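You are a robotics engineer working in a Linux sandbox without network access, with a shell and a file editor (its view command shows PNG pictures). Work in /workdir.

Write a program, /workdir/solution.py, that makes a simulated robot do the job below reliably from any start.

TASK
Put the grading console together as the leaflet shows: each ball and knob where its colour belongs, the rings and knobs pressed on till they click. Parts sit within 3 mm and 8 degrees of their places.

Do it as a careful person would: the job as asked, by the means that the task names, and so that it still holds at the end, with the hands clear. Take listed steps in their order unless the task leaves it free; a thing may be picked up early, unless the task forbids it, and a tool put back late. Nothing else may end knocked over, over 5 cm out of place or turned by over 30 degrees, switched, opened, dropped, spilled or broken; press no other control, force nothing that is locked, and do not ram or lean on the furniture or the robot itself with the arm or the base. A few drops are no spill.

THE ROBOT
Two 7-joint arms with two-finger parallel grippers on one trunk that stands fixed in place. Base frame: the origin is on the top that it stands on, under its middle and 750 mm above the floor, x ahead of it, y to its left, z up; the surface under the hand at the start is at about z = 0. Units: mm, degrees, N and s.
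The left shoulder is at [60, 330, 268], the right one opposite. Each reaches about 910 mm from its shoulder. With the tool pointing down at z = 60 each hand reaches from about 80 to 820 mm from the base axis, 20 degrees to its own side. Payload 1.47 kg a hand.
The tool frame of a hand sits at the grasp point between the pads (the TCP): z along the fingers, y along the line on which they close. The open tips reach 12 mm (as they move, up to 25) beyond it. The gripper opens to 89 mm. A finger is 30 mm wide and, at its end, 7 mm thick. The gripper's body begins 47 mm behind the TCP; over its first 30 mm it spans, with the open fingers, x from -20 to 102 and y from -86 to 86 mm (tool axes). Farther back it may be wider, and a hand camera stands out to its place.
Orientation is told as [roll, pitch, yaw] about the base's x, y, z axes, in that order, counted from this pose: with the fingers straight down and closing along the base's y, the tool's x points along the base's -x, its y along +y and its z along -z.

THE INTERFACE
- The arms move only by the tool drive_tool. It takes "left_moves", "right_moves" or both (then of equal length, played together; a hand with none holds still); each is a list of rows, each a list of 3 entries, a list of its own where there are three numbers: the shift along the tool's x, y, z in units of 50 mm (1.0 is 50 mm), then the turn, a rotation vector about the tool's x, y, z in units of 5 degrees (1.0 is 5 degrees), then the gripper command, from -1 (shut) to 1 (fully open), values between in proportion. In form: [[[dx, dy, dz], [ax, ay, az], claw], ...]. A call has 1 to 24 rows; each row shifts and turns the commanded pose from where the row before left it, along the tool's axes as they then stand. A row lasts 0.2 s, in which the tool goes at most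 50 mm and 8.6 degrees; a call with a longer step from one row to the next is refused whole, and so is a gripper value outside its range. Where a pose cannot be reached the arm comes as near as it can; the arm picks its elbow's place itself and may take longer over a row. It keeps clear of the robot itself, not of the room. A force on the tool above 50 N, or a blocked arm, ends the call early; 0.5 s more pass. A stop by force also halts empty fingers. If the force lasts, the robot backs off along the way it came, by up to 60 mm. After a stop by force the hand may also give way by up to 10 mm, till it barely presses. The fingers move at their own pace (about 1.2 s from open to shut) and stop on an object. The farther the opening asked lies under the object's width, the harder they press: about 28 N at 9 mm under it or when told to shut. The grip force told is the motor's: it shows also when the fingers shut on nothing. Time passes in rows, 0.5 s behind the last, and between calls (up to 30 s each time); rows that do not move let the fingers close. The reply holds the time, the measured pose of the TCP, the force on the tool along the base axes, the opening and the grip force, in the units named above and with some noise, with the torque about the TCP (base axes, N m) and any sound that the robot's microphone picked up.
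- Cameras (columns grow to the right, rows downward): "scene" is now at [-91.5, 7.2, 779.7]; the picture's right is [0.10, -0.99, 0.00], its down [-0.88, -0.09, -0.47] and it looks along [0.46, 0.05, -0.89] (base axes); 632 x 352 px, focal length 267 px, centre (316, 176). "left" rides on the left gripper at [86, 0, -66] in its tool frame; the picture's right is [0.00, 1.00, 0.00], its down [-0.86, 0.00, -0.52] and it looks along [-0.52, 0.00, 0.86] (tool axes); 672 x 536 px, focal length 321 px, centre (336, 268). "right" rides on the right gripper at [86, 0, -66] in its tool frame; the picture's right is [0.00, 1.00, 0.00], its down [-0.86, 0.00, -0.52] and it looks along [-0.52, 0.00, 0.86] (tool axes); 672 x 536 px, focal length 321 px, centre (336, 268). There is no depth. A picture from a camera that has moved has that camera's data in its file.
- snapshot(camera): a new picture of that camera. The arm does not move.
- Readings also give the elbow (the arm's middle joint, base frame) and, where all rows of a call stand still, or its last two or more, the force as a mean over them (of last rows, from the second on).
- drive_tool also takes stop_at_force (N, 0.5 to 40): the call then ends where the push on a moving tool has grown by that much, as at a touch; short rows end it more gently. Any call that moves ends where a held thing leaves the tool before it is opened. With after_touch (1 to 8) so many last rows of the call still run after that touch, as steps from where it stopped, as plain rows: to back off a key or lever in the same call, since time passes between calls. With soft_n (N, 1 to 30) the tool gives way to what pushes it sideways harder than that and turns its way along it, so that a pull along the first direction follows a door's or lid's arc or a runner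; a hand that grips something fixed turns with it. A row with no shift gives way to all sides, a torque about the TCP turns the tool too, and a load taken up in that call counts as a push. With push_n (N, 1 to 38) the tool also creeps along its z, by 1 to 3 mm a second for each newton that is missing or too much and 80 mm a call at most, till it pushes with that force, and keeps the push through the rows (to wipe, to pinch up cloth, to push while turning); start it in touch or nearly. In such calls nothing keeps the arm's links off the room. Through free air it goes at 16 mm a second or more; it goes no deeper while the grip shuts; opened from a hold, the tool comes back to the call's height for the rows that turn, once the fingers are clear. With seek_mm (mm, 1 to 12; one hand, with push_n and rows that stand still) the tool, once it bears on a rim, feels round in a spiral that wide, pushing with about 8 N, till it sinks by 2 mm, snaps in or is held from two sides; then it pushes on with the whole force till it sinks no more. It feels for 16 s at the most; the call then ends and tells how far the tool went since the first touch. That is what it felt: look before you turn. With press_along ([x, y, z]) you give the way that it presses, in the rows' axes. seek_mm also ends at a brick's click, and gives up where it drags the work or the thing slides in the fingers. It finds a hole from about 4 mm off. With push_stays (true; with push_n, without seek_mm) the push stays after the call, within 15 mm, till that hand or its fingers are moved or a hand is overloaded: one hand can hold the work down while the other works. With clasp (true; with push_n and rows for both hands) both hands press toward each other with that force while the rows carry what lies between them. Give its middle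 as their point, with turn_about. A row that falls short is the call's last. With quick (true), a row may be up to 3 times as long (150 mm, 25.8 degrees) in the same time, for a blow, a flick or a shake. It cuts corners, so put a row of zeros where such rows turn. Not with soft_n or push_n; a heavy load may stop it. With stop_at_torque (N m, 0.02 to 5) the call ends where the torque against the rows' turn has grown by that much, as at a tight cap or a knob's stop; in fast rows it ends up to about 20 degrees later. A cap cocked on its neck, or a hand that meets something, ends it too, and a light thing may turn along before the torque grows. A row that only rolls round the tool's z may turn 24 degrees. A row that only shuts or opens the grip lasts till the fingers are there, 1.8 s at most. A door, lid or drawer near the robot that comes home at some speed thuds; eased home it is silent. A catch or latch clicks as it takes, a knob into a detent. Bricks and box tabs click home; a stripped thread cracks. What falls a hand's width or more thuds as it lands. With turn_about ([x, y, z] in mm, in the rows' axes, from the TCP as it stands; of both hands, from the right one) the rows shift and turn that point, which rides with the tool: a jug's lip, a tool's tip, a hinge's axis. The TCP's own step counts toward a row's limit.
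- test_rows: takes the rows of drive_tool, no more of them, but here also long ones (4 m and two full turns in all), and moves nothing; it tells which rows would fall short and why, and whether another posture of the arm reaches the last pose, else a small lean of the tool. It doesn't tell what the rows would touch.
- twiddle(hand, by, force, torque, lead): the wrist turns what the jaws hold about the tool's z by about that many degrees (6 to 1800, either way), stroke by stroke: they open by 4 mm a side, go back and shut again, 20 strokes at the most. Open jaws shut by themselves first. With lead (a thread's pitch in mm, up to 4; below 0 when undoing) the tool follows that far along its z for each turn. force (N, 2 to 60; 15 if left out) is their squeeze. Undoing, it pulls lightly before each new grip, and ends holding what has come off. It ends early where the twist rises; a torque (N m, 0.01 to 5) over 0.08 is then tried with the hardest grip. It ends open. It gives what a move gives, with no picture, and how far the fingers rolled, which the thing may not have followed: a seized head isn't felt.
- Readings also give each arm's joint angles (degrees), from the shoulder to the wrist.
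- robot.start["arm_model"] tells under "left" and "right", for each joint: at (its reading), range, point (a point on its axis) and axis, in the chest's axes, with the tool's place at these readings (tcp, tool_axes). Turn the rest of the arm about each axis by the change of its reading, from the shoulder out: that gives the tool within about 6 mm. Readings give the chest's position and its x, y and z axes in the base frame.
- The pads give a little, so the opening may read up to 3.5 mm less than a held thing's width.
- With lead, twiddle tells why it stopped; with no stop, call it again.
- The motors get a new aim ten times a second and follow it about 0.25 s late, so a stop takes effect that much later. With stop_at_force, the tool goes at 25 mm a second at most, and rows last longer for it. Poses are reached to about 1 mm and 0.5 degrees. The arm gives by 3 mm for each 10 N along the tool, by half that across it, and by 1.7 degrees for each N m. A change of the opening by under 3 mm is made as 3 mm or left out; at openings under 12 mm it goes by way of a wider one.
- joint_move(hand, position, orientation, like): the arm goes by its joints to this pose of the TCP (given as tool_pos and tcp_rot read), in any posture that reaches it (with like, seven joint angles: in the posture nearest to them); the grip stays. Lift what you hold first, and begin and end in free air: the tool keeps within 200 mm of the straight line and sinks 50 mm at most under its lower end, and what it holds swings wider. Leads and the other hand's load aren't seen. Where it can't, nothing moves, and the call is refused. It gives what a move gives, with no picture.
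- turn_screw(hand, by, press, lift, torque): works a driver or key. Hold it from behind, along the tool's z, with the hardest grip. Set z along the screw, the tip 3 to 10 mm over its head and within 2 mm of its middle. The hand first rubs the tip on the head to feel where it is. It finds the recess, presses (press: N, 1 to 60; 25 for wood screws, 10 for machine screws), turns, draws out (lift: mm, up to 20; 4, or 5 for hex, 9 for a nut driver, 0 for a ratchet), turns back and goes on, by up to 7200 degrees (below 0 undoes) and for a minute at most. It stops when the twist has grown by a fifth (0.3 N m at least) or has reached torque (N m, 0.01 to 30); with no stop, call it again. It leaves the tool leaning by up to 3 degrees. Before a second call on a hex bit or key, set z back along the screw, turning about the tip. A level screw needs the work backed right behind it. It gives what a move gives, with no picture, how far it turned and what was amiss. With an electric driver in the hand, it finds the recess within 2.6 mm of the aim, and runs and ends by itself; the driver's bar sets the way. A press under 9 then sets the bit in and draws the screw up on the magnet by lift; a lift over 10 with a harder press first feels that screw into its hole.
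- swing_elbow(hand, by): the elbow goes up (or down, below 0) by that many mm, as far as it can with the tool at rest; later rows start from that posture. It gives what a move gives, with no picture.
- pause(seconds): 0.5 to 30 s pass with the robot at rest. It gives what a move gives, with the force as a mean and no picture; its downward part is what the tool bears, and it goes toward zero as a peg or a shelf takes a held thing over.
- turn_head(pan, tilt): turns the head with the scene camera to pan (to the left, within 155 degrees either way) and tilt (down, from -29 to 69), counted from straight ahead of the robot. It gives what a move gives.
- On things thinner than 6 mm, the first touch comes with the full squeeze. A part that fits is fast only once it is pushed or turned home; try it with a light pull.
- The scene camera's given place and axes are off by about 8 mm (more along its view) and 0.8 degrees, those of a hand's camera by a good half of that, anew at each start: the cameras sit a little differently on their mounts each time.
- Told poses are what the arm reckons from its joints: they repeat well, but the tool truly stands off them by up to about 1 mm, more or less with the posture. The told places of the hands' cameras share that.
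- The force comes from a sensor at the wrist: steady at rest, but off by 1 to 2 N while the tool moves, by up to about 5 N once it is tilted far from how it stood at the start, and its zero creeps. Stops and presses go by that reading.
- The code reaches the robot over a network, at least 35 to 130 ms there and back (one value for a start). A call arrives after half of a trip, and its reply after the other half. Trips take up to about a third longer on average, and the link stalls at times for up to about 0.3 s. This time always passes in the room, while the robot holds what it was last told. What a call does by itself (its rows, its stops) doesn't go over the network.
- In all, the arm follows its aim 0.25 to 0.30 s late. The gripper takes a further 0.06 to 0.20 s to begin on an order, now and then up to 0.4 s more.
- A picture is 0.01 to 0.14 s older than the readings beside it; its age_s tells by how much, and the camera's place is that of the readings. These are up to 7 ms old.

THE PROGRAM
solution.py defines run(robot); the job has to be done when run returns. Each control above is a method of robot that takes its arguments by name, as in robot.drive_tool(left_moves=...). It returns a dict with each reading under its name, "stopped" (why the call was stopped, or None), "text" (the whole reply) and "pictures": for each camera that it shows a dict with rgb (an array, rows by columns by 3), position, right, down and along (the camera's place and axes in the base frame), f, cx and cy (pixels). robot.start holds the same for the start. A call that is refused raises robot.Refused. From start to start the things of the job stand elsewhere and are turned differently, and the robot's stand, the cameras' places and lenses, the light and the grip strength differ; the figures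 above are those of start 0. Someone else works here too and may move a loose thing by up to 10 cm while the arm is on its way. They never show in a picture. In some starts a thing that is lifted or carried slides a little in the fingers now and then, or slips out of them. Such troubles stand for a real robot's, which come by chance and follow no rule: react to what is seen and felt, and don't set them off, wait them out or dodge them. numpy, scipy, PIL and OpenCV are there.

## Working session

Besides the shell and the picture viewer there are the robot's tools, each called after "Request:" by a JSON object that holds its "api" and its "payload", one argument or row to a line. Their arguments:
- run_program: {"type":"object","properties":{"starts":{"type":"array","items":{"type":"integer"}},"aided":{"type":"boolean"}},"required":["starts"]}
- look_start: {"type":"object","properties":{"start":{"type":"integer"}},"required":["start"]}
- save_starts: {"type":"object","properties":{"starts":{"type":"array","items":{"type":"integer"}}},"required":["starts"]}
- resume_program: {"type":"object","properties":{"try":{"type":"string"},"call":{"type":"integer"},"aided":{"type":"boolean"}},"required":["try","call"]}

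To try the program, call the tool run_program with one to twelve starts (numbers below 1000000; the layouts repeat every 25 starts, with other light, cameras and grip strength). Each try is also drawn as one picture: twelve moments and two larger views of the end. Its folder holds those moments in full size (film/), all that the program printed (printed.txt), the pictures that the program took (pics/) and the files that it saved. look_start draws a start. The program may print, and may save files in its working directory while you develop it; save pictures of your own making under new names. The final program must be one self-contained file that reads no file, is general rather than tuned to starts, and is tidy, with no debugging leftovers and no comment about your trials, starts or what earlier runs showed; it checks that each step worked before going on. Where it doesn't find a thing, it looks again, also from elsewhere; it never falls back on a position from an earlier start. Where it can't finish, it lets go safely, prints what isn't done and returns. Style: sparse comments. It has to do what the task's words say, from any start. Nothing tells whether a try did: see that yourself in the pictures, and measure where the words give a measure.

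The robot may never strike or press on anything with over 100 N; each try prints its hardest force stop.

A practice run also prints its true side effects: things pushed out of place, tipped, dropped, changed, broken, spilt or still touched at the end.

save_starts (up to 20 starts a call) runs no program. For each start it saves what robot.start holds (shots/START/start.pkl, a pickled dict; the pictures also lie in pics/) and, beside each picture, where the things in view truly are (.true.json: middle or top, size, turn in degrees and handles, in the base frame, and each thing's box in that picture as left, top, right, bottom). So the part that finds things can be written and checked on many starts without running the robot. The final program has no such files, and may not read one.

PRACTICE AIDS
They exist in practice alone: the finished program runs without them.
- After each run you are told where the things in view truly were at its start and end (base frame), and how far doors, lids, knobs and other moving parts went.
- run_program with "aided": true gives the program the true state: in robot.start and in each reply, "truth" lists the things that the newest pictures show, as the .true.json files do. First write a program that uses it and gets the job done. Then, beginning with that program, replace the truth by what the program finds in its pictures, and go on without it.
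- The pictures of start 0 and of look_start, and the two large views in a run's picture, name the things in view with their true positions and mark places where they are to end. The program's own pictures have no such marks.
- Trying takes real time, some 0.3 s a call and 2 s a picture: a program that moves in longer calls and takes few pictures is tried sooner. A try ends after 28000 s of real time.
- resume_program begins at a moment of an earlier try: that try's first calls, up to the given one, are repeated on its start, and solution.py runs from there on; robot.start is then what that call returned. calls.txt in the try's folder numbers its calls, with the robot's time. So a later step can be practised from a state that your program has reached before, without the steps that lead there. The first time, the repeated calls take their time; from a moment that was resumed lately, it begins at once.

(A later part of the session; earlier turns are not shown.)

View /workdir/dev/scenes0.jpg

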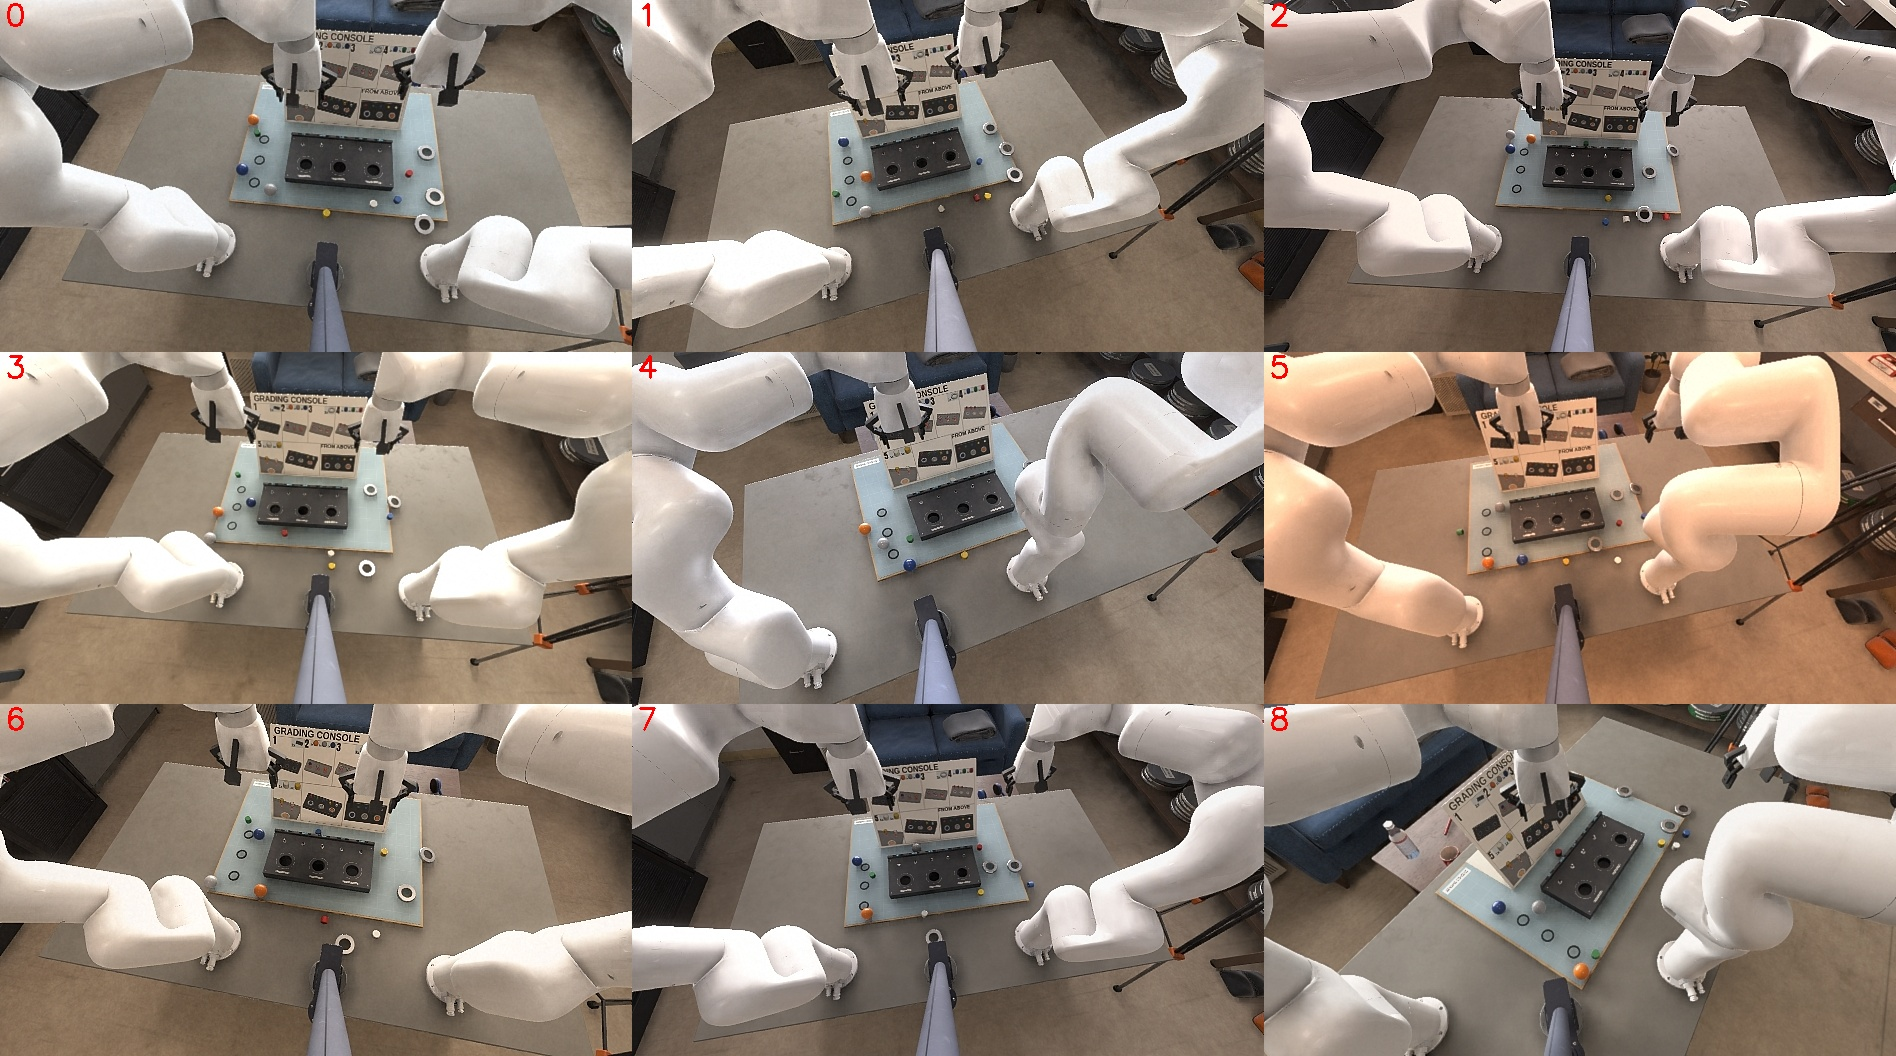

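View /workdir/dev/scenes1.jpg

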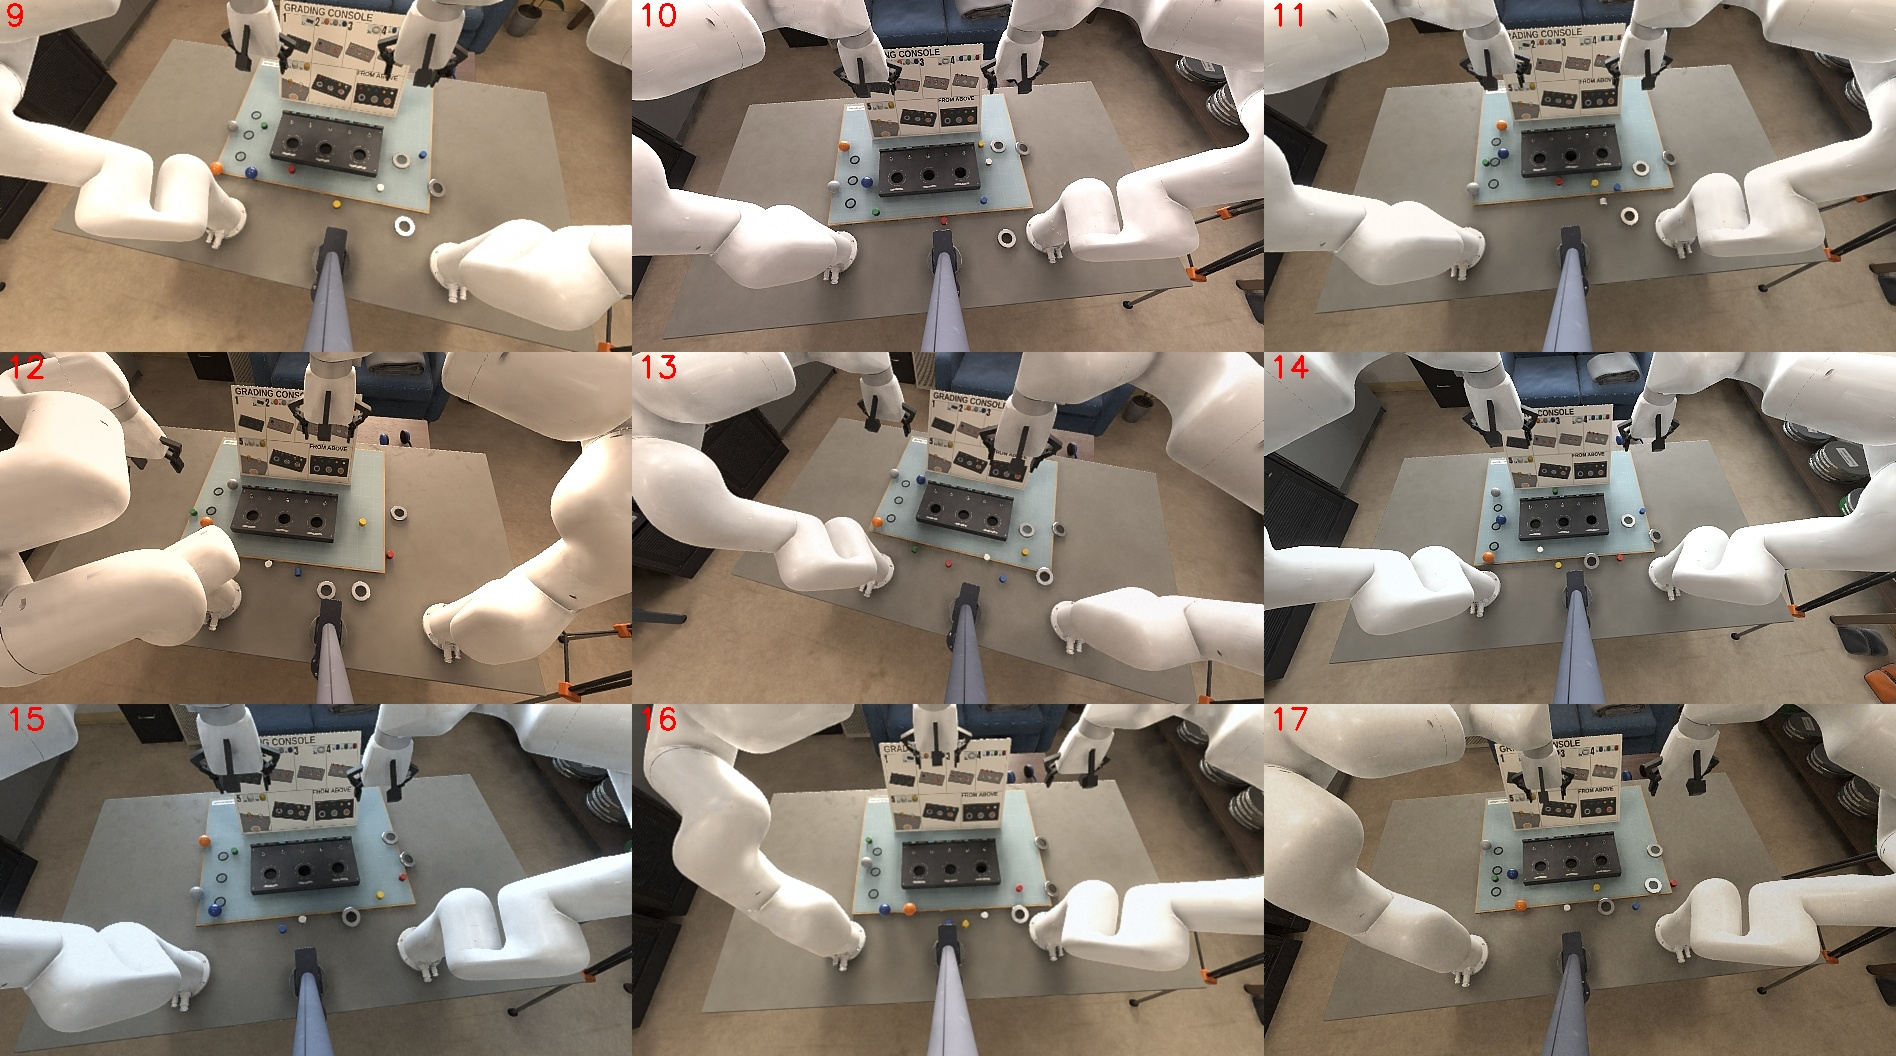

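```bash
cd /workdir; cat > dev/mont2.py <<'E'
import pickle, numpy as np, cv2
ims=[]
for s in range(25):
    d=pickle.load(open(f'shots/{s}/start.pkl','rb'))
    best=None
    for c in ['left','right']:
        im=d['pictures'][c]['rgb'][::-1, ::-1, ::-1].copy()
        cv2.putText(im,str(s)+c,(5,25),0,1,(0,0,255),2)
        ims.append(cv2.resize(im,None,fx=.7,fy=.7,interpolation=cv2.INTER_AREA))
for k in range(5):
    g=ims[k*12:k*12+12]
    while len(g)<12: g.append(np.zeros_like(ims[0]))
    cv2.imwrite(f'dev/hands{k}.jpg',np.vstack([np.hstack(g[i*4:i*4+4]) for i in range(3)]))
E
python3 dev/mont2.py
```

```text
(no output)
```

View /workdir/dev/hands0.jpg

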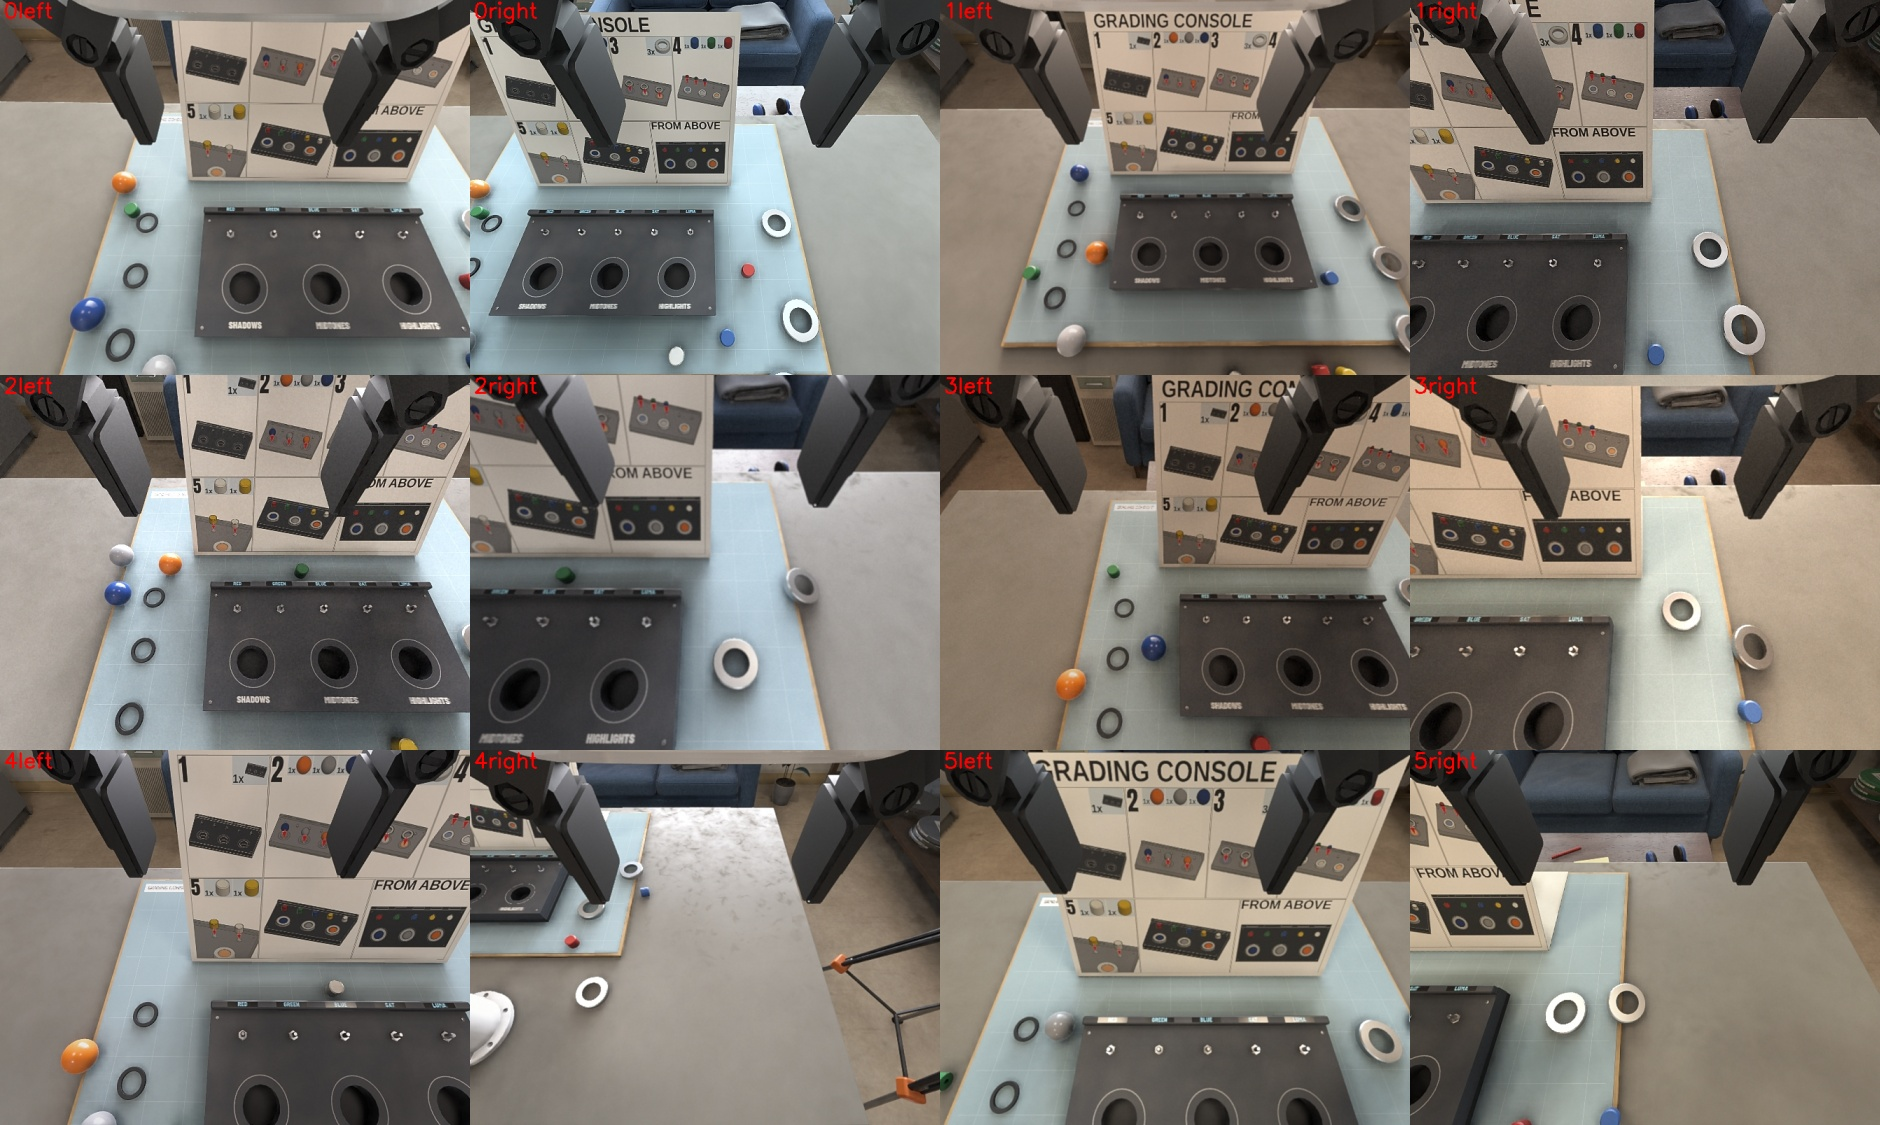

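```bash
cd /workdir; cat > dev/base.py <<'E'
import numpy as np, cv2, pickle, time
from scipy.spatial.transform import Rotation as Rot
R0=np.diag([-1.,1,-1])
def rpy2R(r): return Rot.from_euler('xyz',r,degrees=True).as_matrix()@R0
def R2rpy(R): return Rot.from_matrix(R@R0).as_euler('xyz',degrees=True)
class Bot:
    def __init__(s,robot):
        s.r=robot; s.last=robot.start; s.g={'left':1.,'right':1.}; s.n=0
    def pose(s,h): return np.array(s.last[h+'_tool_pos'],float), rpy2R(s.last[h+'_tcp_rot'])
    def rows(s,h,p,R,g=None,step=45,turn=8,start=None):
        p0,Ra=start or s.pose(h)
        rv=Rot.from_matrix(Ra.T@R).as_rotvec(degrees=True)
        n=int(max(1,np.ceil(np.linalg.norm(p-p0)/step),np.ceil(np.linalg.norm(rv)/turn)))
        out=[]
        for i in range(n):
            Ri=Ra@Rot.from_rotvec(rv*i/n,degrees=True).as_matrix()
            out.append([(Ri.T@(p-p0)/n/50).tolist(),(rv/n/5).tolist(),s.g[h] if g is None else g])
        return out
    def drive(s,h,rows,**k):
        for i in range(0,len(rows),24):
            s.last=s.r.drive_tool(**{h+'_moves':rows[i:i+24]},**k)
        s.g[h]=rows[-1][2]
        return s.last
    def go(s,h,p,rpy=(0,0,0),g=None,step=45,**k):
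        R=rpy if np.shape(rpy)==(3,3) else rpy2R(rpy)
        r=s.drive(h,s.rows(h,np.array(p,float),R,g,step),**k)
        s.show(h,'go %s'%np.round(p,1))
        return r
    def grip(s,h,w):
        g=float(np.clip(w/89*2-1,-1,1))
        r=s.drive(h,[[[0,0,0],[0,0,0],g]]); s.show(h,'grip %s'%w); return r
    def show(s,h,tag=''):
        r=s.last
        print(tag,'t',r['clock'],r[h+'_tool_pos'],r[h+'_tcp_rot'],'F',r[h+'_ft_force'],'w',r[h+'_grip_width'],r[h+'_grip_force'],'stop',r['stopped'],list(r.get('pictures',{})), {k:v for k,v in r.items() if 'sound' in k})
    def snap(s,h,name):
        r=s.r.snapshot(camera=h)
        s.save(r,name); return r
    def save(s,r,name):
        pickle.dump(r,open(name+'.pkl','wb'))
E
cat dev/base.py > solution.py; cat >> solution.py <<'E'
def run(robot):
    b=Bot(robot)
    print([m for m in dir(robot) if not m.startswith('_')])
    r=b.go('left',[300,330,300]); print(r['text']); print(list(r.keys()))
    r=b.go('right',[400,-20,300],[0,-40,0]); print(r['text'])
    r=b.snap('right','leaflet'); print(r['text']); print(list(r.keys()))
    b.go('right',[400,-20,200],[0,0,0])
    b.go('right',[350,-20,110],[0,0,0]); b.snap('right','sock')
    b.go('right',[410,-20,85],[0,0,0]); b.snap('right','shaft')
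    b.go('right',[430,-20,100],[0,25,0]); b.snap('right','shaft2')
    b.go('right',[400,-200,150],[0,0,0])
    b.go('right',[432,-313,50],[0,0,0]); b.snap('right','ring')
    b.go('right',[343,-248,90],[0,0,0])
    b.go('right',[343,-248,45],[0,0,0]); b.snap('right','knob')
    b.go('right',[343,-248,145],[0,0,0])
    print(robot.test_rows(right_moves=b.rows('right',np.array([60,-100,20.]),rpy2R([0,0,0]))))
E
```

```text
(no output)
```

Request:
{"api": "run_program", "payload": {
  "starts": [0],
  "aided": true
}}

```text
start 0: the program ran to its end; ended at 18 s after 18 calls; force stops 1, the hardest at 50 N; side effects: none; picture: runs/003_start0/film.png
truly, at the start (base frame, mm): blue trackball middle [299.0, 293.0, 31.0], turned -171.0 degrees; grey trackball middle [236.0, 190.0, 31.0], turned 89.0 degrees; orange trackball middle [503.0, 299.0, 31.0], turned -107.0 degrees; trackball ring middle [177.0, -285.0, 12.0], turned -141.0 degrees; trackball ring middle [269.0, -324.0, 17.0], turned 89.0 degrees; trackball ring middle [432.0, -313.0, 17.0], turned -24.0 degrees; red encoder knob middle [343.0, -248.0, 21.0], turned -164.0 degrees; green encoder knob middle [454.0, 277.0, 21.0], turned 5.0 degrees; blue encoder knob middle [246.0, -207.0, 21.0], turned 80.0 degrees; yellow encoder knob middle [183.0, 9.0, 10.0], turned -90.0 degrees; white encoder knob middle [224.0, -132.0, 21.0], turned -88.0 degrees; grading console body middle [360.0, -20.0, 36.0], turned -90.0 degrees; grading console kit board middle [455.0, -20.0, 8.0], turned -90.0 degrees; grading console leaflet middle [616.0, -20.0, 144.0], turned -90.0 degrees
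truly, at the end (base frame, mm): blue trackball middle [299.0, 293.0, 31.0], turned -171.0 degrees; grey trackball middle [236.0, 190.0, 31.0], turned 89.0 degrees; orange trackball middle [503.0, 299.0, 31.0], turned -107.0 degrees; trackball ring middle [177.0, -285.0, 12.0], turned -141.0 degrees; trackball ring middle [269.0, -324.0, 17.0], turned 89.0 degrees; trackball ring middle [432.0, -313.0, 17.0], turned -24.0 degrees; red encoder knob middle [343.0, -248.0, 21.0], turned -164.0 degrees; green encoder knob middle [454.0, 277.0, 21.0], turned 5.0 degrees; blue encoder knob middle [246.0, -207.0, 21.0], turned 80.0 degrees; yellow encoder knob middle [183.0, 9.0, 10.0], turned -90.0 degrees; white encoder knob middle [224.0, -132.0, 21.0], turned -88.0 degrees; grading console body middle [360.0, -20.0, 36.0], turned -90.0 degrees; grading console kit board middle [455.0, -20.0, 8.0], turned -90.0 degrees; grading console leaflet middle [616.0, -20.0, 144.0], turned -90.0 degrees
  45] t 16.3 [341.8, -245.4, 51.8] [0.2, 0.4, 0.1] F [0.7, 0.1, 0.6] w 88.8 0.0 stop stopped in row 1 (right hand): the force on the tool passed its limit at 50 N (the readings are from after the stop); the commanded pose is now the measured one [] {}
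go [ 343 -248  145] t 17.6 [343.5, -247.9, 144.5] [0.2, 0.2, 0.2] F [0.4, 0.6, 0.2] w 88.8 0.1 stop None [] {}
{'stopped': None, 'text': 'every row is in reach', 'every row is in reach': '', 'truth': [{'name': 'blue trackball', 'centre': [299.0, 293.0, 31.0], 'size': [40.0, 40.0, 40.0], 'yaw': -171.0, 'tilt': 0, 'foot_top_z': [11.0, 51.0]}, {'name': 'grey trackball', 'centre': [236.0, 190.0, 31.0], 'size': [40.0, 40.0, 40.0], 'yaw': 89.0, 'tilt': 0, 'foot_top_z': [11.0, 51.0]}, {'name': 'orange trackball', 'centre': [503.0, 299.0, 31.0], 'size': [40.0, 40.0, 40.0], 'yaw': -107.0, 'tilt': 0, 'foot_top_z': [11.0, 51.0]}, {'name': 'trackball ring', 'centre': [177.0, -285.0, 12.0], 'size': [59.0, 59.0, 11.0], 'yaw': -141.0, 'tilt': 14, 'foot_top_z': [-3.0, 28.0]}, {'name': 'trackball ring', 'centre': [269.0, -324.0, 17.0], 'size': [59.0, 59.0, 11.0], 'yaw': 89.0, 'tilt': 0, 'foot_top_z': [11.0, 22.0]}, {'name': 'trackball ring', 'centre': [432.0, -313.0, 17.0], 'size': [59.0, 59.0, 11.0], 'yaw': -24.0, 'tilt': 0, 'foot_top_z': [11.0, 22.0]}, {'name': 'red encoder knob', 'centre': [343.0, -248.0, 21.0], 'size': [22.0, 22.0, 19.0], 'yaw': -164.0, 'tilt': 0, 'foot_top_z': [11.0, 30.0]}, {'name': 'green encoder knob', 'centre': [454.0, 277.0, 21.0], 'size': [22.0, 22.0, 19.0], 'yaw': 5.0, 'tilt': 0, 'foot_top_z': [11.0, 30.0]}, {'name': 'blue encoder knob', 'centre': [246.0, -207.0, 21.0], 'size': [22.0, 22.0, 19.0], 'yaw': 80.0, 'tilt': 0, 'foot_top_z': [11.0, 30.0]}, {'name': 'yellow encoder knob', 'centre': [183.0, 9.0, 10.0], 'size': [22.0, 22.0, 19.0], 'yaw': -90.0, 'tilt': 0, 'foot_top_z': [0.0, 19.0]}, {'name': 'white encoder knob', 'centre': [224.0, -132.0, 21.0], 'size': [22.0, 22.0, 19.0], 'yaw': -88.0, 'tilt': 0, 'foot_top_z': [11.0, 30.0]}, {'name': 'grading console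 body', 'centre': [360.0, -20.0, 36.0], 'size': [340.0, 170.0, 50.0], 'yaw': -90.0, 'tilt': 0, 'foot_top_z': [11.0, 61.0]}, {'name': 'grading console kit board', 'centre': [455.0, -20.0, 8.0], 'size': [680.0, 520.0, 15.0], 'yaw': -90.0, 'tilt': 0, 'foot_top_z': [0.0, 15.0]}, {'name': 'grading console leaflet', 'centre': [616.0, -20.0, 144.0], 'size': [420.0, 193.0, 265.0], 'yaw': -90.0, 'tilt': 0, 'foot_top_z': [11.0, 276.0]}], 'pictures': {}}
```

```bash
cd /workdir; ls -R runs/003_start0 | head -50; cut -c1-260 runs/003_start0/printed.txt | head -90; cat runs/003_start0/calls.txt | cut -c1-200
```

```text
runs/003_start0:
calls.txt
film
film.png
knob.pkl
leaflet.pkl
pics
printed.txt
ring.pkl
shaft.pkl
shaft2.pkl
sock.pkl
solution.py

runs/003_start0/film:
00_0s.png
01_0s.png
02_6s.png
03_6s.png
04_6s.png
05_12s.png
06_12s.png
07_18s.png
08_18s.png
09_18s.png
10_18s.png
11_18s.png

runs/003_start0/pics:
000_left.json
000_left.png
000_right.json
000_right.png
000_scene.json
000_scene.png
003_right.json
003_right.png
007_right.json
007_right.png
009_right.json
009_right.png
011_right.json
011_right.png
015_right.json
015_right.png
018_right.json
018_right.png
['Refused', 'start']
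go [300 330 300] t 2.6 [301.0, 330.1, 300.6] [0.0, 0.0, 0.0] F [0.0, 0.0, -0.4] w 88.8 0.1 stop None [] {}
clock: 2.6
left_tool_pos: [301.0, 330.1, 300.6]
left_tcp_rot: [0.0, 0.0, 0.0]
left_ft_force: [0.0, 0.0, -0.4]
left_wrist_torque: [0.0, 0.0, -0.01]
left_grip_width: 88.8
left_grip_force: 0.1
left_joint angles: [28.6, -51.7, -18.4, 143.0, -14.3, 87.2, -162.4]
left_elbow: [-106.9, 440.2, 489.1]
right_tool_pos: [348.6, -178.1, 366.2]
right_tcp_rot: [0.2, -0.1, 0.0]
right_ft_force: [0.1, 0.1, -0.2]
right_wrist_torque: [-0.01, 0.02, 0.0]
right_grip_width: 88.8
right_grip_force: 0.1
right_joint angles: [62.7, -33.0, -24.5, 121.0, -12.9, 89.3, -138.1]
right_elbow: [25.0, -446.0, 539.9]
left joints allow a turn about the tool's z of: [100.0, -360.0]
chest position: [-0.2, 0.0, 268.0]
chest axes: [[1.0, 0.0, 0.0], [0.0, 1.0, 0.0], [0.0, 0.0, 1.0]]
head pan, tilt: [6.0, 62.3]
['stopped', 'text', 'clock', 'left_tool_pos', 'left_tcp_rot', 'left_ft_force', 'left_wrist_torque', 'left_grip_width', 'left_grip_force', 'left_joint angles', 'left_elbow', 'right_tool_pos', 'right_tcp_rot', 'right_ft_force', 'right_wrist_torque', 'right_grip_
go [400 -20 300] t 4.2 [400.0, -19.7, 300.9] [-0.3, -39.6, 0.2] F [0.2, 0.4, 0.9] w 88.8 0.0 stop None [] {}
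clock: 4.2
left_tool_pos: [301.0, 330.1, 300.4]
left_tcp_rot: [0.0, 0.0, 0.0]
left_ft_force: [-0.1, 0.0, -0.2]
left_wrist_torque: [-0.01, -0.02, -0.01]
left_grip_width: 88.8
left_grip_force: 0.0
left_joint angles: [28.6, -51.7, -18.4, 143.1, -14.3, 87.2, -162.3]
left_elbow: [-106.9, 440.2, 489.1]
right_tool_pos: [400.0, -19.7, 300.9]
right_tcp_rot: [-0.3, -39.6, 0.2]
right_ft_force: [0.2, 0.4, 0.9]
right_wrist_torque: [-0.03, 0.09, -0.02]
right_grip_width: 88.8
right_grip_force: 0.0
right_joint angles: [57.0, -19.8, -2.7, 135.3, -45.2, 48.7, -99.6]
right_elbow: [35.0, -373.1, 561.9]
right joints allow a turn about the tool's z of: [340.0, -80.0]
chest position: [-0.2, 0.0, 268.0]
chest axes: [[1.0, 0.0, 0.0], [0.0, 1.0, 0.0], [0.0, 0.0, 1.0]]
head pan, tilt: [6.0, 62.3]
taken
['stopped', 'text', 'taken', 'truth', 'pictures']
go [400 -20 200] t 6.1 [400.5, -19.4, 199.4] [0.2, -0.5, 0.0] F [0.4, 0.4, 0.8] w 88.8 0.1 stop None [] {}
go [350 -20 110] t 7.3 [349.3, -20.1, 109.6] [-0.1, 0.1, -0.1] F [0.0, 0.0, 1.1] w 88.8 0.0 stop None [] {}
go [410 -20  85] t 8.4 [411.7, -20.3, 84.6] [0.0, 0.2, -0.1] F [0.6, -0.1, 0.2] w 88.8 0.0 stop None [] {}
go [430 -20 100] t 10.0 [427.9, -19.5, 101.0] [0.4, 24.8, 0.6] F [0.2, 0.1, -0.1] w 88.8 0.1 stop None [] {}
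go [ 400 -200  150] t 11.7 [399.7, -200.3, 149.9] [-0.2, 0.1, -0.3] F [0.4, 0.4, 0.1] w 88.8 0.1 stop None [] {}
go [ 432 -313   50] t 13.9 [432.5, -312.5, 50.7] [-0.1, 0.1, 0.2] F [0.1, -0.2, 0.5] w 88.8 0.2 stop None [] {}
go [ 343 -248   90] t 15.3 [343.4, -247.8, 89.4] [-0.2, -0.6, -0.4] F [0.2, -0.1, 0.1] w 88.8 0.0 stop None [] {}
go [ 343 -248   45] t 16.3 [341.8, -245.4, 51.8] [0.2, 0.4, 0.1] F [0.7, 0.1, 0.6] w 88.8 0.0 stop stopped in row 1 (right hand): the force on the tool passed its limit at 50 N (the readings are from after the stop); the commanded pose is now the measured one 
go [ 343 -248  145] t 17.6 [343.5, -247.9, 144.5] [0.2, 0.2, 0.2] F [0.4, 0.6, 0.2] w 88.8 0.1 stop None [] {}
{'stopped': None, 'text': 'every row is in reach', 'every row is in reach': '', 'truth': [{'name': 'blue trackball', 'centre': [299.0, 293.0, 31.0], 'size': [40.0, 40.0, 40.0], 'yaw': -171.0, 'tilt': 0, 'foot_top_z': [11.0, 51.0]}, {'name': 'grey trackball', '
1 2.6 s drive_tool
2 4.2 s drive_tool
3 4.5 s snapshot
4 6.1 s drive_tool
5 7.3 s drive_tool
6 7.4 s snapshot
7 8.4 s drive_tool
8 8.5 s snapshot
9 10.0 s drive_tool
10 10.0 s snapshot
11 11.7 s drive_tool
12 13.9 s drive_tool
13 14.0 s snapshot
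14 15.3 s drive_tool
15 16.3 s drive_tool
16 16.4 s snapshot
17 17.6 s drive_tool
18 17.7 s test_rows
```

```bash
cd /workdir; cat > dev/tile.py <<'E'
import sys, cv2, numpy as np
# tile.py out cols scale flip files...
out,cols,sc,flip=sys.argv[1],int(sys.argv[2]),float(sys.argv[3]),int(sys.argv[4])
ims=[]
for f in sys.argv[5:]:
    im=cv2.imread(f)
    if flip and 'scene' not in f: im=im[::-1,::-1].copy()
    im=cv2.resize(im,None,fx=sc,fy=sc,interpolation=cv2.INTER_CUBIC if sc>1 else cv2.INTER_AREA)
    cv2.putText(im,f.split('/')[-1][:-4],(5,20),0,.6,(0,0,255),2)
    ims.append(im)
H=max(i.shape[0] for i in ims); W=max(i.shape[1] for i in ims)
ims=[cv2.copyMakeBorder(i,0,H-i.shape[0],0,W-i.shape[1],cv2.BORDER_CONSTANT) for i in ims]
while len(ims)%cols: ims.append(np.zeros_like(ims[0]))
cv2.imwrite(out,np.vstack([np.hstack(ims[i:i+cols]) for i in range(0,len(ims),cols)]))
E
P=runs/003_start0/pics; python3 dev/tile.py dev/t.png 3 1 1 $P/003_right.png $P/007_right.png $P/009_right.png $P/011_right.png $P/015_right.png $P/018_right.png
```

```text
(no output)
```

View /workdir/dev/t.png

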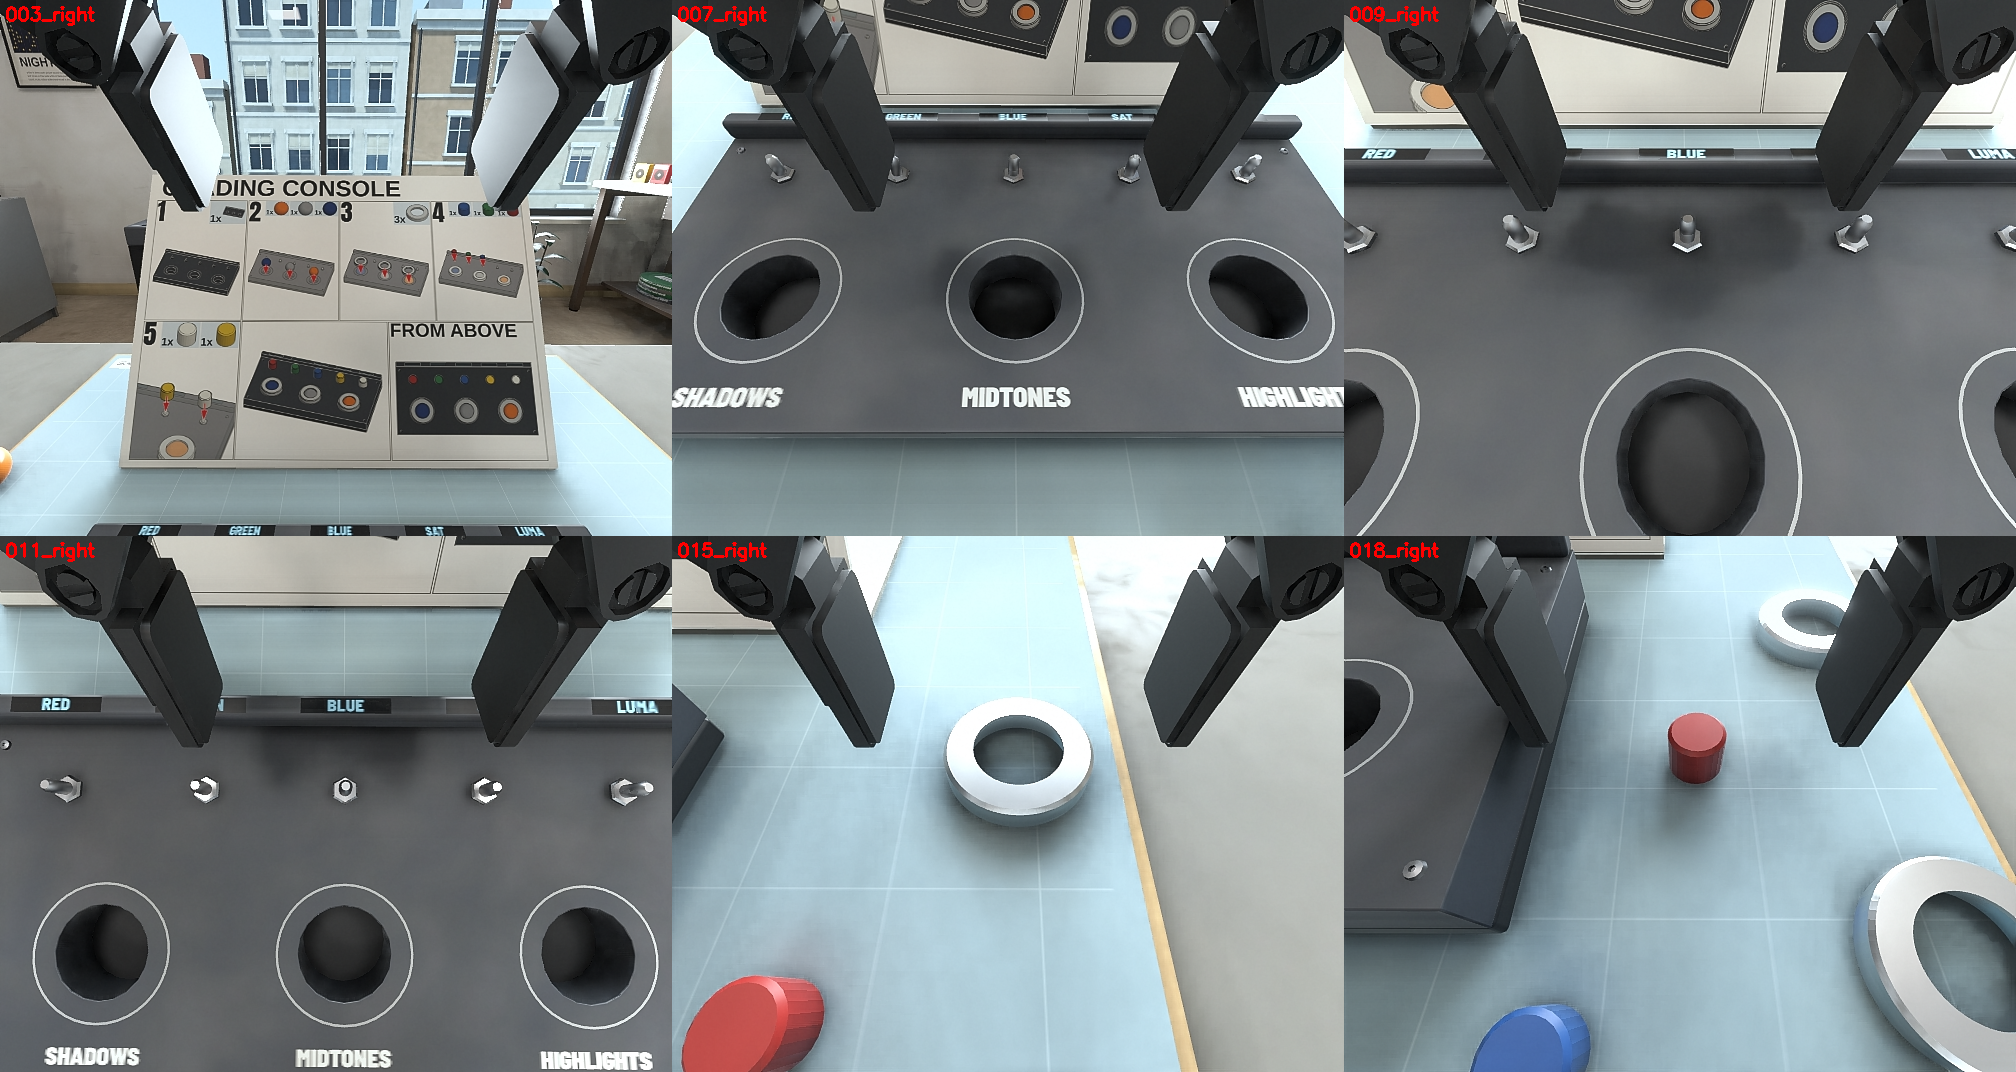

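```bash
cd /workdir; cat >> dev/base.py <<'E'
    def touch(s,h,d,f=3,step=2):
        p,R=s.pose(h)
        rows=s.rows(h,p+np.array(d,float),R,step=step)
        for i in range(0,len(rows),24):
            s.last=s.r.drive_tool(**{h+'_moves':rows[i:i+24]},stop_at_force=f)
            if s.last['stopped']: break
        s.show(h,'touch'); s.last=s.r.pause(seconds=0.5); s.show(h,'   rest')
        return s.last
E
sed -i "s/'stop',r\['stopped'\],list(r.get('pictures',{})), {k:v for k,v in r.items() if 'sound' in k})/(r['stopped'] or '')[:150],{k:v for k,v in r.items() if 'sound' in k or 'hear' in k} or '')/; s/def save(s,r,name):/def save(s,r,name):\n        r=dict(r); r['state']={k:v for k,v in s.last.items() if k not in ('pictures','truth')}/" dev/base.py
cat dev/base.py > solution.py; cat >> solution.py <<'E'
def run(robot):
    b=Bot(robot)
    r=b.go('left',[300,330,300])
    H='right'
    for i,(p,o) in enumerate([([400,-20,160],[0,0,0]),([440,-20,170],[0,25,0]),([380,-20,150],[0,10,50]),([350,-10,150],[0,10,100]),([380,-80,150],[0,10,-50]),([370,-120,110],[0,0,0]),([370,80,110],[0,0,0]),([330,-20,120],[0,-15,0])]):
        b.go(H,p,o); b.go(H,p,o); b.snap(H,'v%d'%i)
    b.go(H,[340,-70,100],g=-1); b.grip(H,0); b.touch(H,[0,0,-40]); b.go(H,[340,-70,100])
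    b.go(H,[405,-20,100]); b.touch(H,[0,0,-40]); b.go(H,[405,-20,100]); b.snap(H,'closed')
    b.go(H,[345,-20,100]); b.touch(H,[0,0,-70]); b.snap(H,'insock'); b.go(H,[345,-20,120])
    b.go(H,[350,-450,120]); b.go(H,[350,-450,40])
    for w in [0,22,32,40,50,60,70,80,89]:
        b.grip(H,w); b.snap(H,'w%d'%w); b.touch(H,[0,0,-35]); b.go(H,[350,-450,35])
    b.go(H,[350,-450,200])
    b.go(H,[200,-100,200],[0,0,120]); b.go(H,[200,-100,200],[0,0,150]); b.snap(H,'pole')
    b.go(H,[300,0,200],[0,-30,90]); b.go('left',[300,250,150],[0,0,0]); b.snap(H,'other')
    b.go('left',[300,250,150],[0,0,-90]); b.snap(H,'other2')
    r=robot.turn_head(pan=0,tilt=69); r=robot.snapshot(camera='scene')
E
```

```text
(no output)
```

Request:
{"api": "run_program", "payload": {
  "starts": [0]
}}

```text
start 0: the program ran to its end; ended at 116 s after 98 calls; force stops 0; side effects: none; picture: runs/004_start0/film.png
truly, at the start (base frame, mm): blue trackball middle [299.0, 293.0, 31.0], turned -171.0 degrees; grey trackball middle [236.0, 190.0, 31.0], turned 89.0 degrees; orange trackball middle [503.0, 299.0, 31.0], turned -107.0 degrees; trackball ring middle [177.0, -285.0, 12.0], turned -141.0 degrees; trackball ring middle [269.0, -324.0, 17.0], turned 89.0 degrees; trackball ring middle [432.0, -313.0, 17.0], turned -24.0 degrees; red encoder knob middle [343.0, -248.0, 21.0], turned -164.0 degrees; green encoder knob middle [454.0, 277.0, 21.0], turned 5.0 degrees; blue encoder knob middle [246.0, -207.0, 21.0], turned 80.0 degrees; yellow encoder knob middle [183.0, 9.0, 10.0], turned -90.0 degrees; white encoder knob middle [224.0, -132.0, 21.0], turned -88.0 degrees; grading console body middle [360.0, -20.0, 36.0], turned -90.0 degrees; grading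 console kit board middle [455.0, -20.0, 8.0], turned -90.0 degrees; grading console leaflet middle [616.0, -20.0, 144.0], turned -90.0 degrees
truly, at the end (base frame, mm): blue trackball middle [299.0, 293.0, 31.0], turned -172.0 degrees; grey trackball middle [236.0, 190.0, 31.0], turned 89.0 degrees; orange trackball middle [503.0, 299.0, 31.0], turned -107.0 degrees; trackball ring middle [177.0, -285.0, 12.0], turned -141.0 degrees; trackball ring middle [269.0, -324.0, 17.0], turned 89.0 degrees; trackball ring middle [432.0, -313.0, 17.0], turned -24.0 degrees; red encoder knob middle [343.0, -248.0, 21.0], turned -164.0 degrees; green encoder knob middle [454.0, 277.0, 21.0], turned 4.0 degrees; blue encoder knob middle [246.0, -207.0, 21.0], turned 80.0 degrees; yellow encoder knob middle [183.0, 9.0, 10.0], turned -90.0 degrees; white encoder knob middle [224.0, -132.0, 21.0], turned -88.0 degrees; grading console body middle [360.0, -20.0, 36.0], turned -90.0 degrees; grading console kit board middle [455.0, -20.0, 8.0], turned -90.0 degrees; grading console leaflet middle [616.0, -20.0, 144.0], turned -90.0 degrees
1.3] [0.0, 0.0, 0.1] F [0.4, 0.0, 0.5] w 60.0 0.3 stopped in row 9 (right hand): the force on the tool changed by as much as was asked; the commanded pose now lies on the row's line, as far along as t 
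   rest t 83.2 [350.1, -450.5, 21.3] [0.0, 0.0, 0.1] F [0.2, -0.1, 0.4] w 60.0 0.1  
go [ 350 -450   35] t 84.1 [349.7, -449.8, 35.2] [-0.1, -0.1, -0.3] F [0.0, -0.2, 0.2] w 60.0 0.1  
grip 70 t 85.3 [349.7, -449.8, 35.4] [-0.1, -0.1, -0.4] F [-0.2, -0.3, 0.4] w 70.0 0.0  
touch t 88.2 [350.0, -450.3, 19.1] [-0.1, -0.1, -0.4] F [-0.2, -0.1, 1.4] w 70.0 0.0 stopped in row 11 (right hand): the force on the tool changed by as much as was asked; the commanded pose now lies on the row's line, as far along as  
   rest t 89.3 [350.0, -450.0, 19.1] [-0.1, -0.1, -0.3] F [-0.1, -0.3, 1.2] w 70.0 0.0  
go [ 350 -450   35] t 90.1 [349.7, -449.1, 34.9] [-0.1, -0.2, 0.2] F [0.4, 0.3, -0.1] w 70.0 0.1  
grip 80 t 91.3 [349.9, -449.5, 35.0] [-0.1, -0.2, 0.2] F [0.4, 0.3, -0.2] w 80.0 0.1  
touch t 94.4 [350.3, -449.7, 16.0] [0.0, -0.1, 0.2] F [0.3, -0.4, 1.3] w 80.0 0.4 stopped in row 12 (right hand): the force on the tool changed by as much as was asked; the commanded pose now lies on the row's line, as far along as  
   rest t 95.5 [350.2, -449.5, 16.0] [0.0, -0.2, 0.2] F [0.2, -0.3, 1.0] w 80.0 0.1  
go [ 350 -450   35] t 96.2 [349.6, -449.1, 35.0] [-0.1, -0.2, 0.2] F [0.0, 0.0, 0.3] w 80.0 0.0  
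grip 89 t 97.2 [349.4, -449.9, 34.8] [0.2, 0.2, -0.1] F [0.0, 0.3, 0.0] w 88.8 0.0  
touch t 100.7 [349.8, -449.8, 12.5] [0.1, 0.1, -0.1] F [0.0, 0.1, 0.5] w 88.8 0.1 stopped in row 14 (right hand): the force on the tool changed by as much as was asked; the commanded pose now lies on the row's line, as far along as  
   rest t 101.8 [349.9, -449.9, 12.6] [0.2, 0.1, -0.1] F [0.2, 0.1, 0.3] w 88.8 0.0  
go [ 350 -450   35] t 102.5 [350.0, -449.7, 35.4] [0.1, 0.1, -0.1] F [0.4, -0.4, -0.1] w 88.8 0.0  
go [ 350 -450  200] t 104.0 [349.4, -449.5, 199.8] [0.0, 0.0, 0.3] F [0.3, 0.1, 0.0] w 88.8 0.1  
go [ 200 -100  200] t 107.6 [201.0, -99.7, 198.8] [0.3, 0.1, 120.1] F [0.2, 0.0, 0.4] w 88.8 0.1  
go [ 200 -100  200] t 108.6 [200.1, -100.2, 199.7] [-0.1, 0.3, 129.0] F [0.2, 0.0, 0.2] w 88.8 0.0  
go [300   0 200] t 109.5 [206.2, -93.3, 200.6] [-0.6, -1.6, 126.2] F [-0.3, 0.0, 0.6] w 88.8 0.1  
go [300 250 150] t 111.6 [299.9, 250.3, 150.5] [0.0, 0.0, 0.0] F [0.4, -0.1, 0.1] w 88.8 0.1  
go [300 250 150] t 114.9 [298.7, 249.2, 150.8] [-0.2, 0.1, -80.8] F [0.1, 0.5, 0.0] w 88.8 0.0
```

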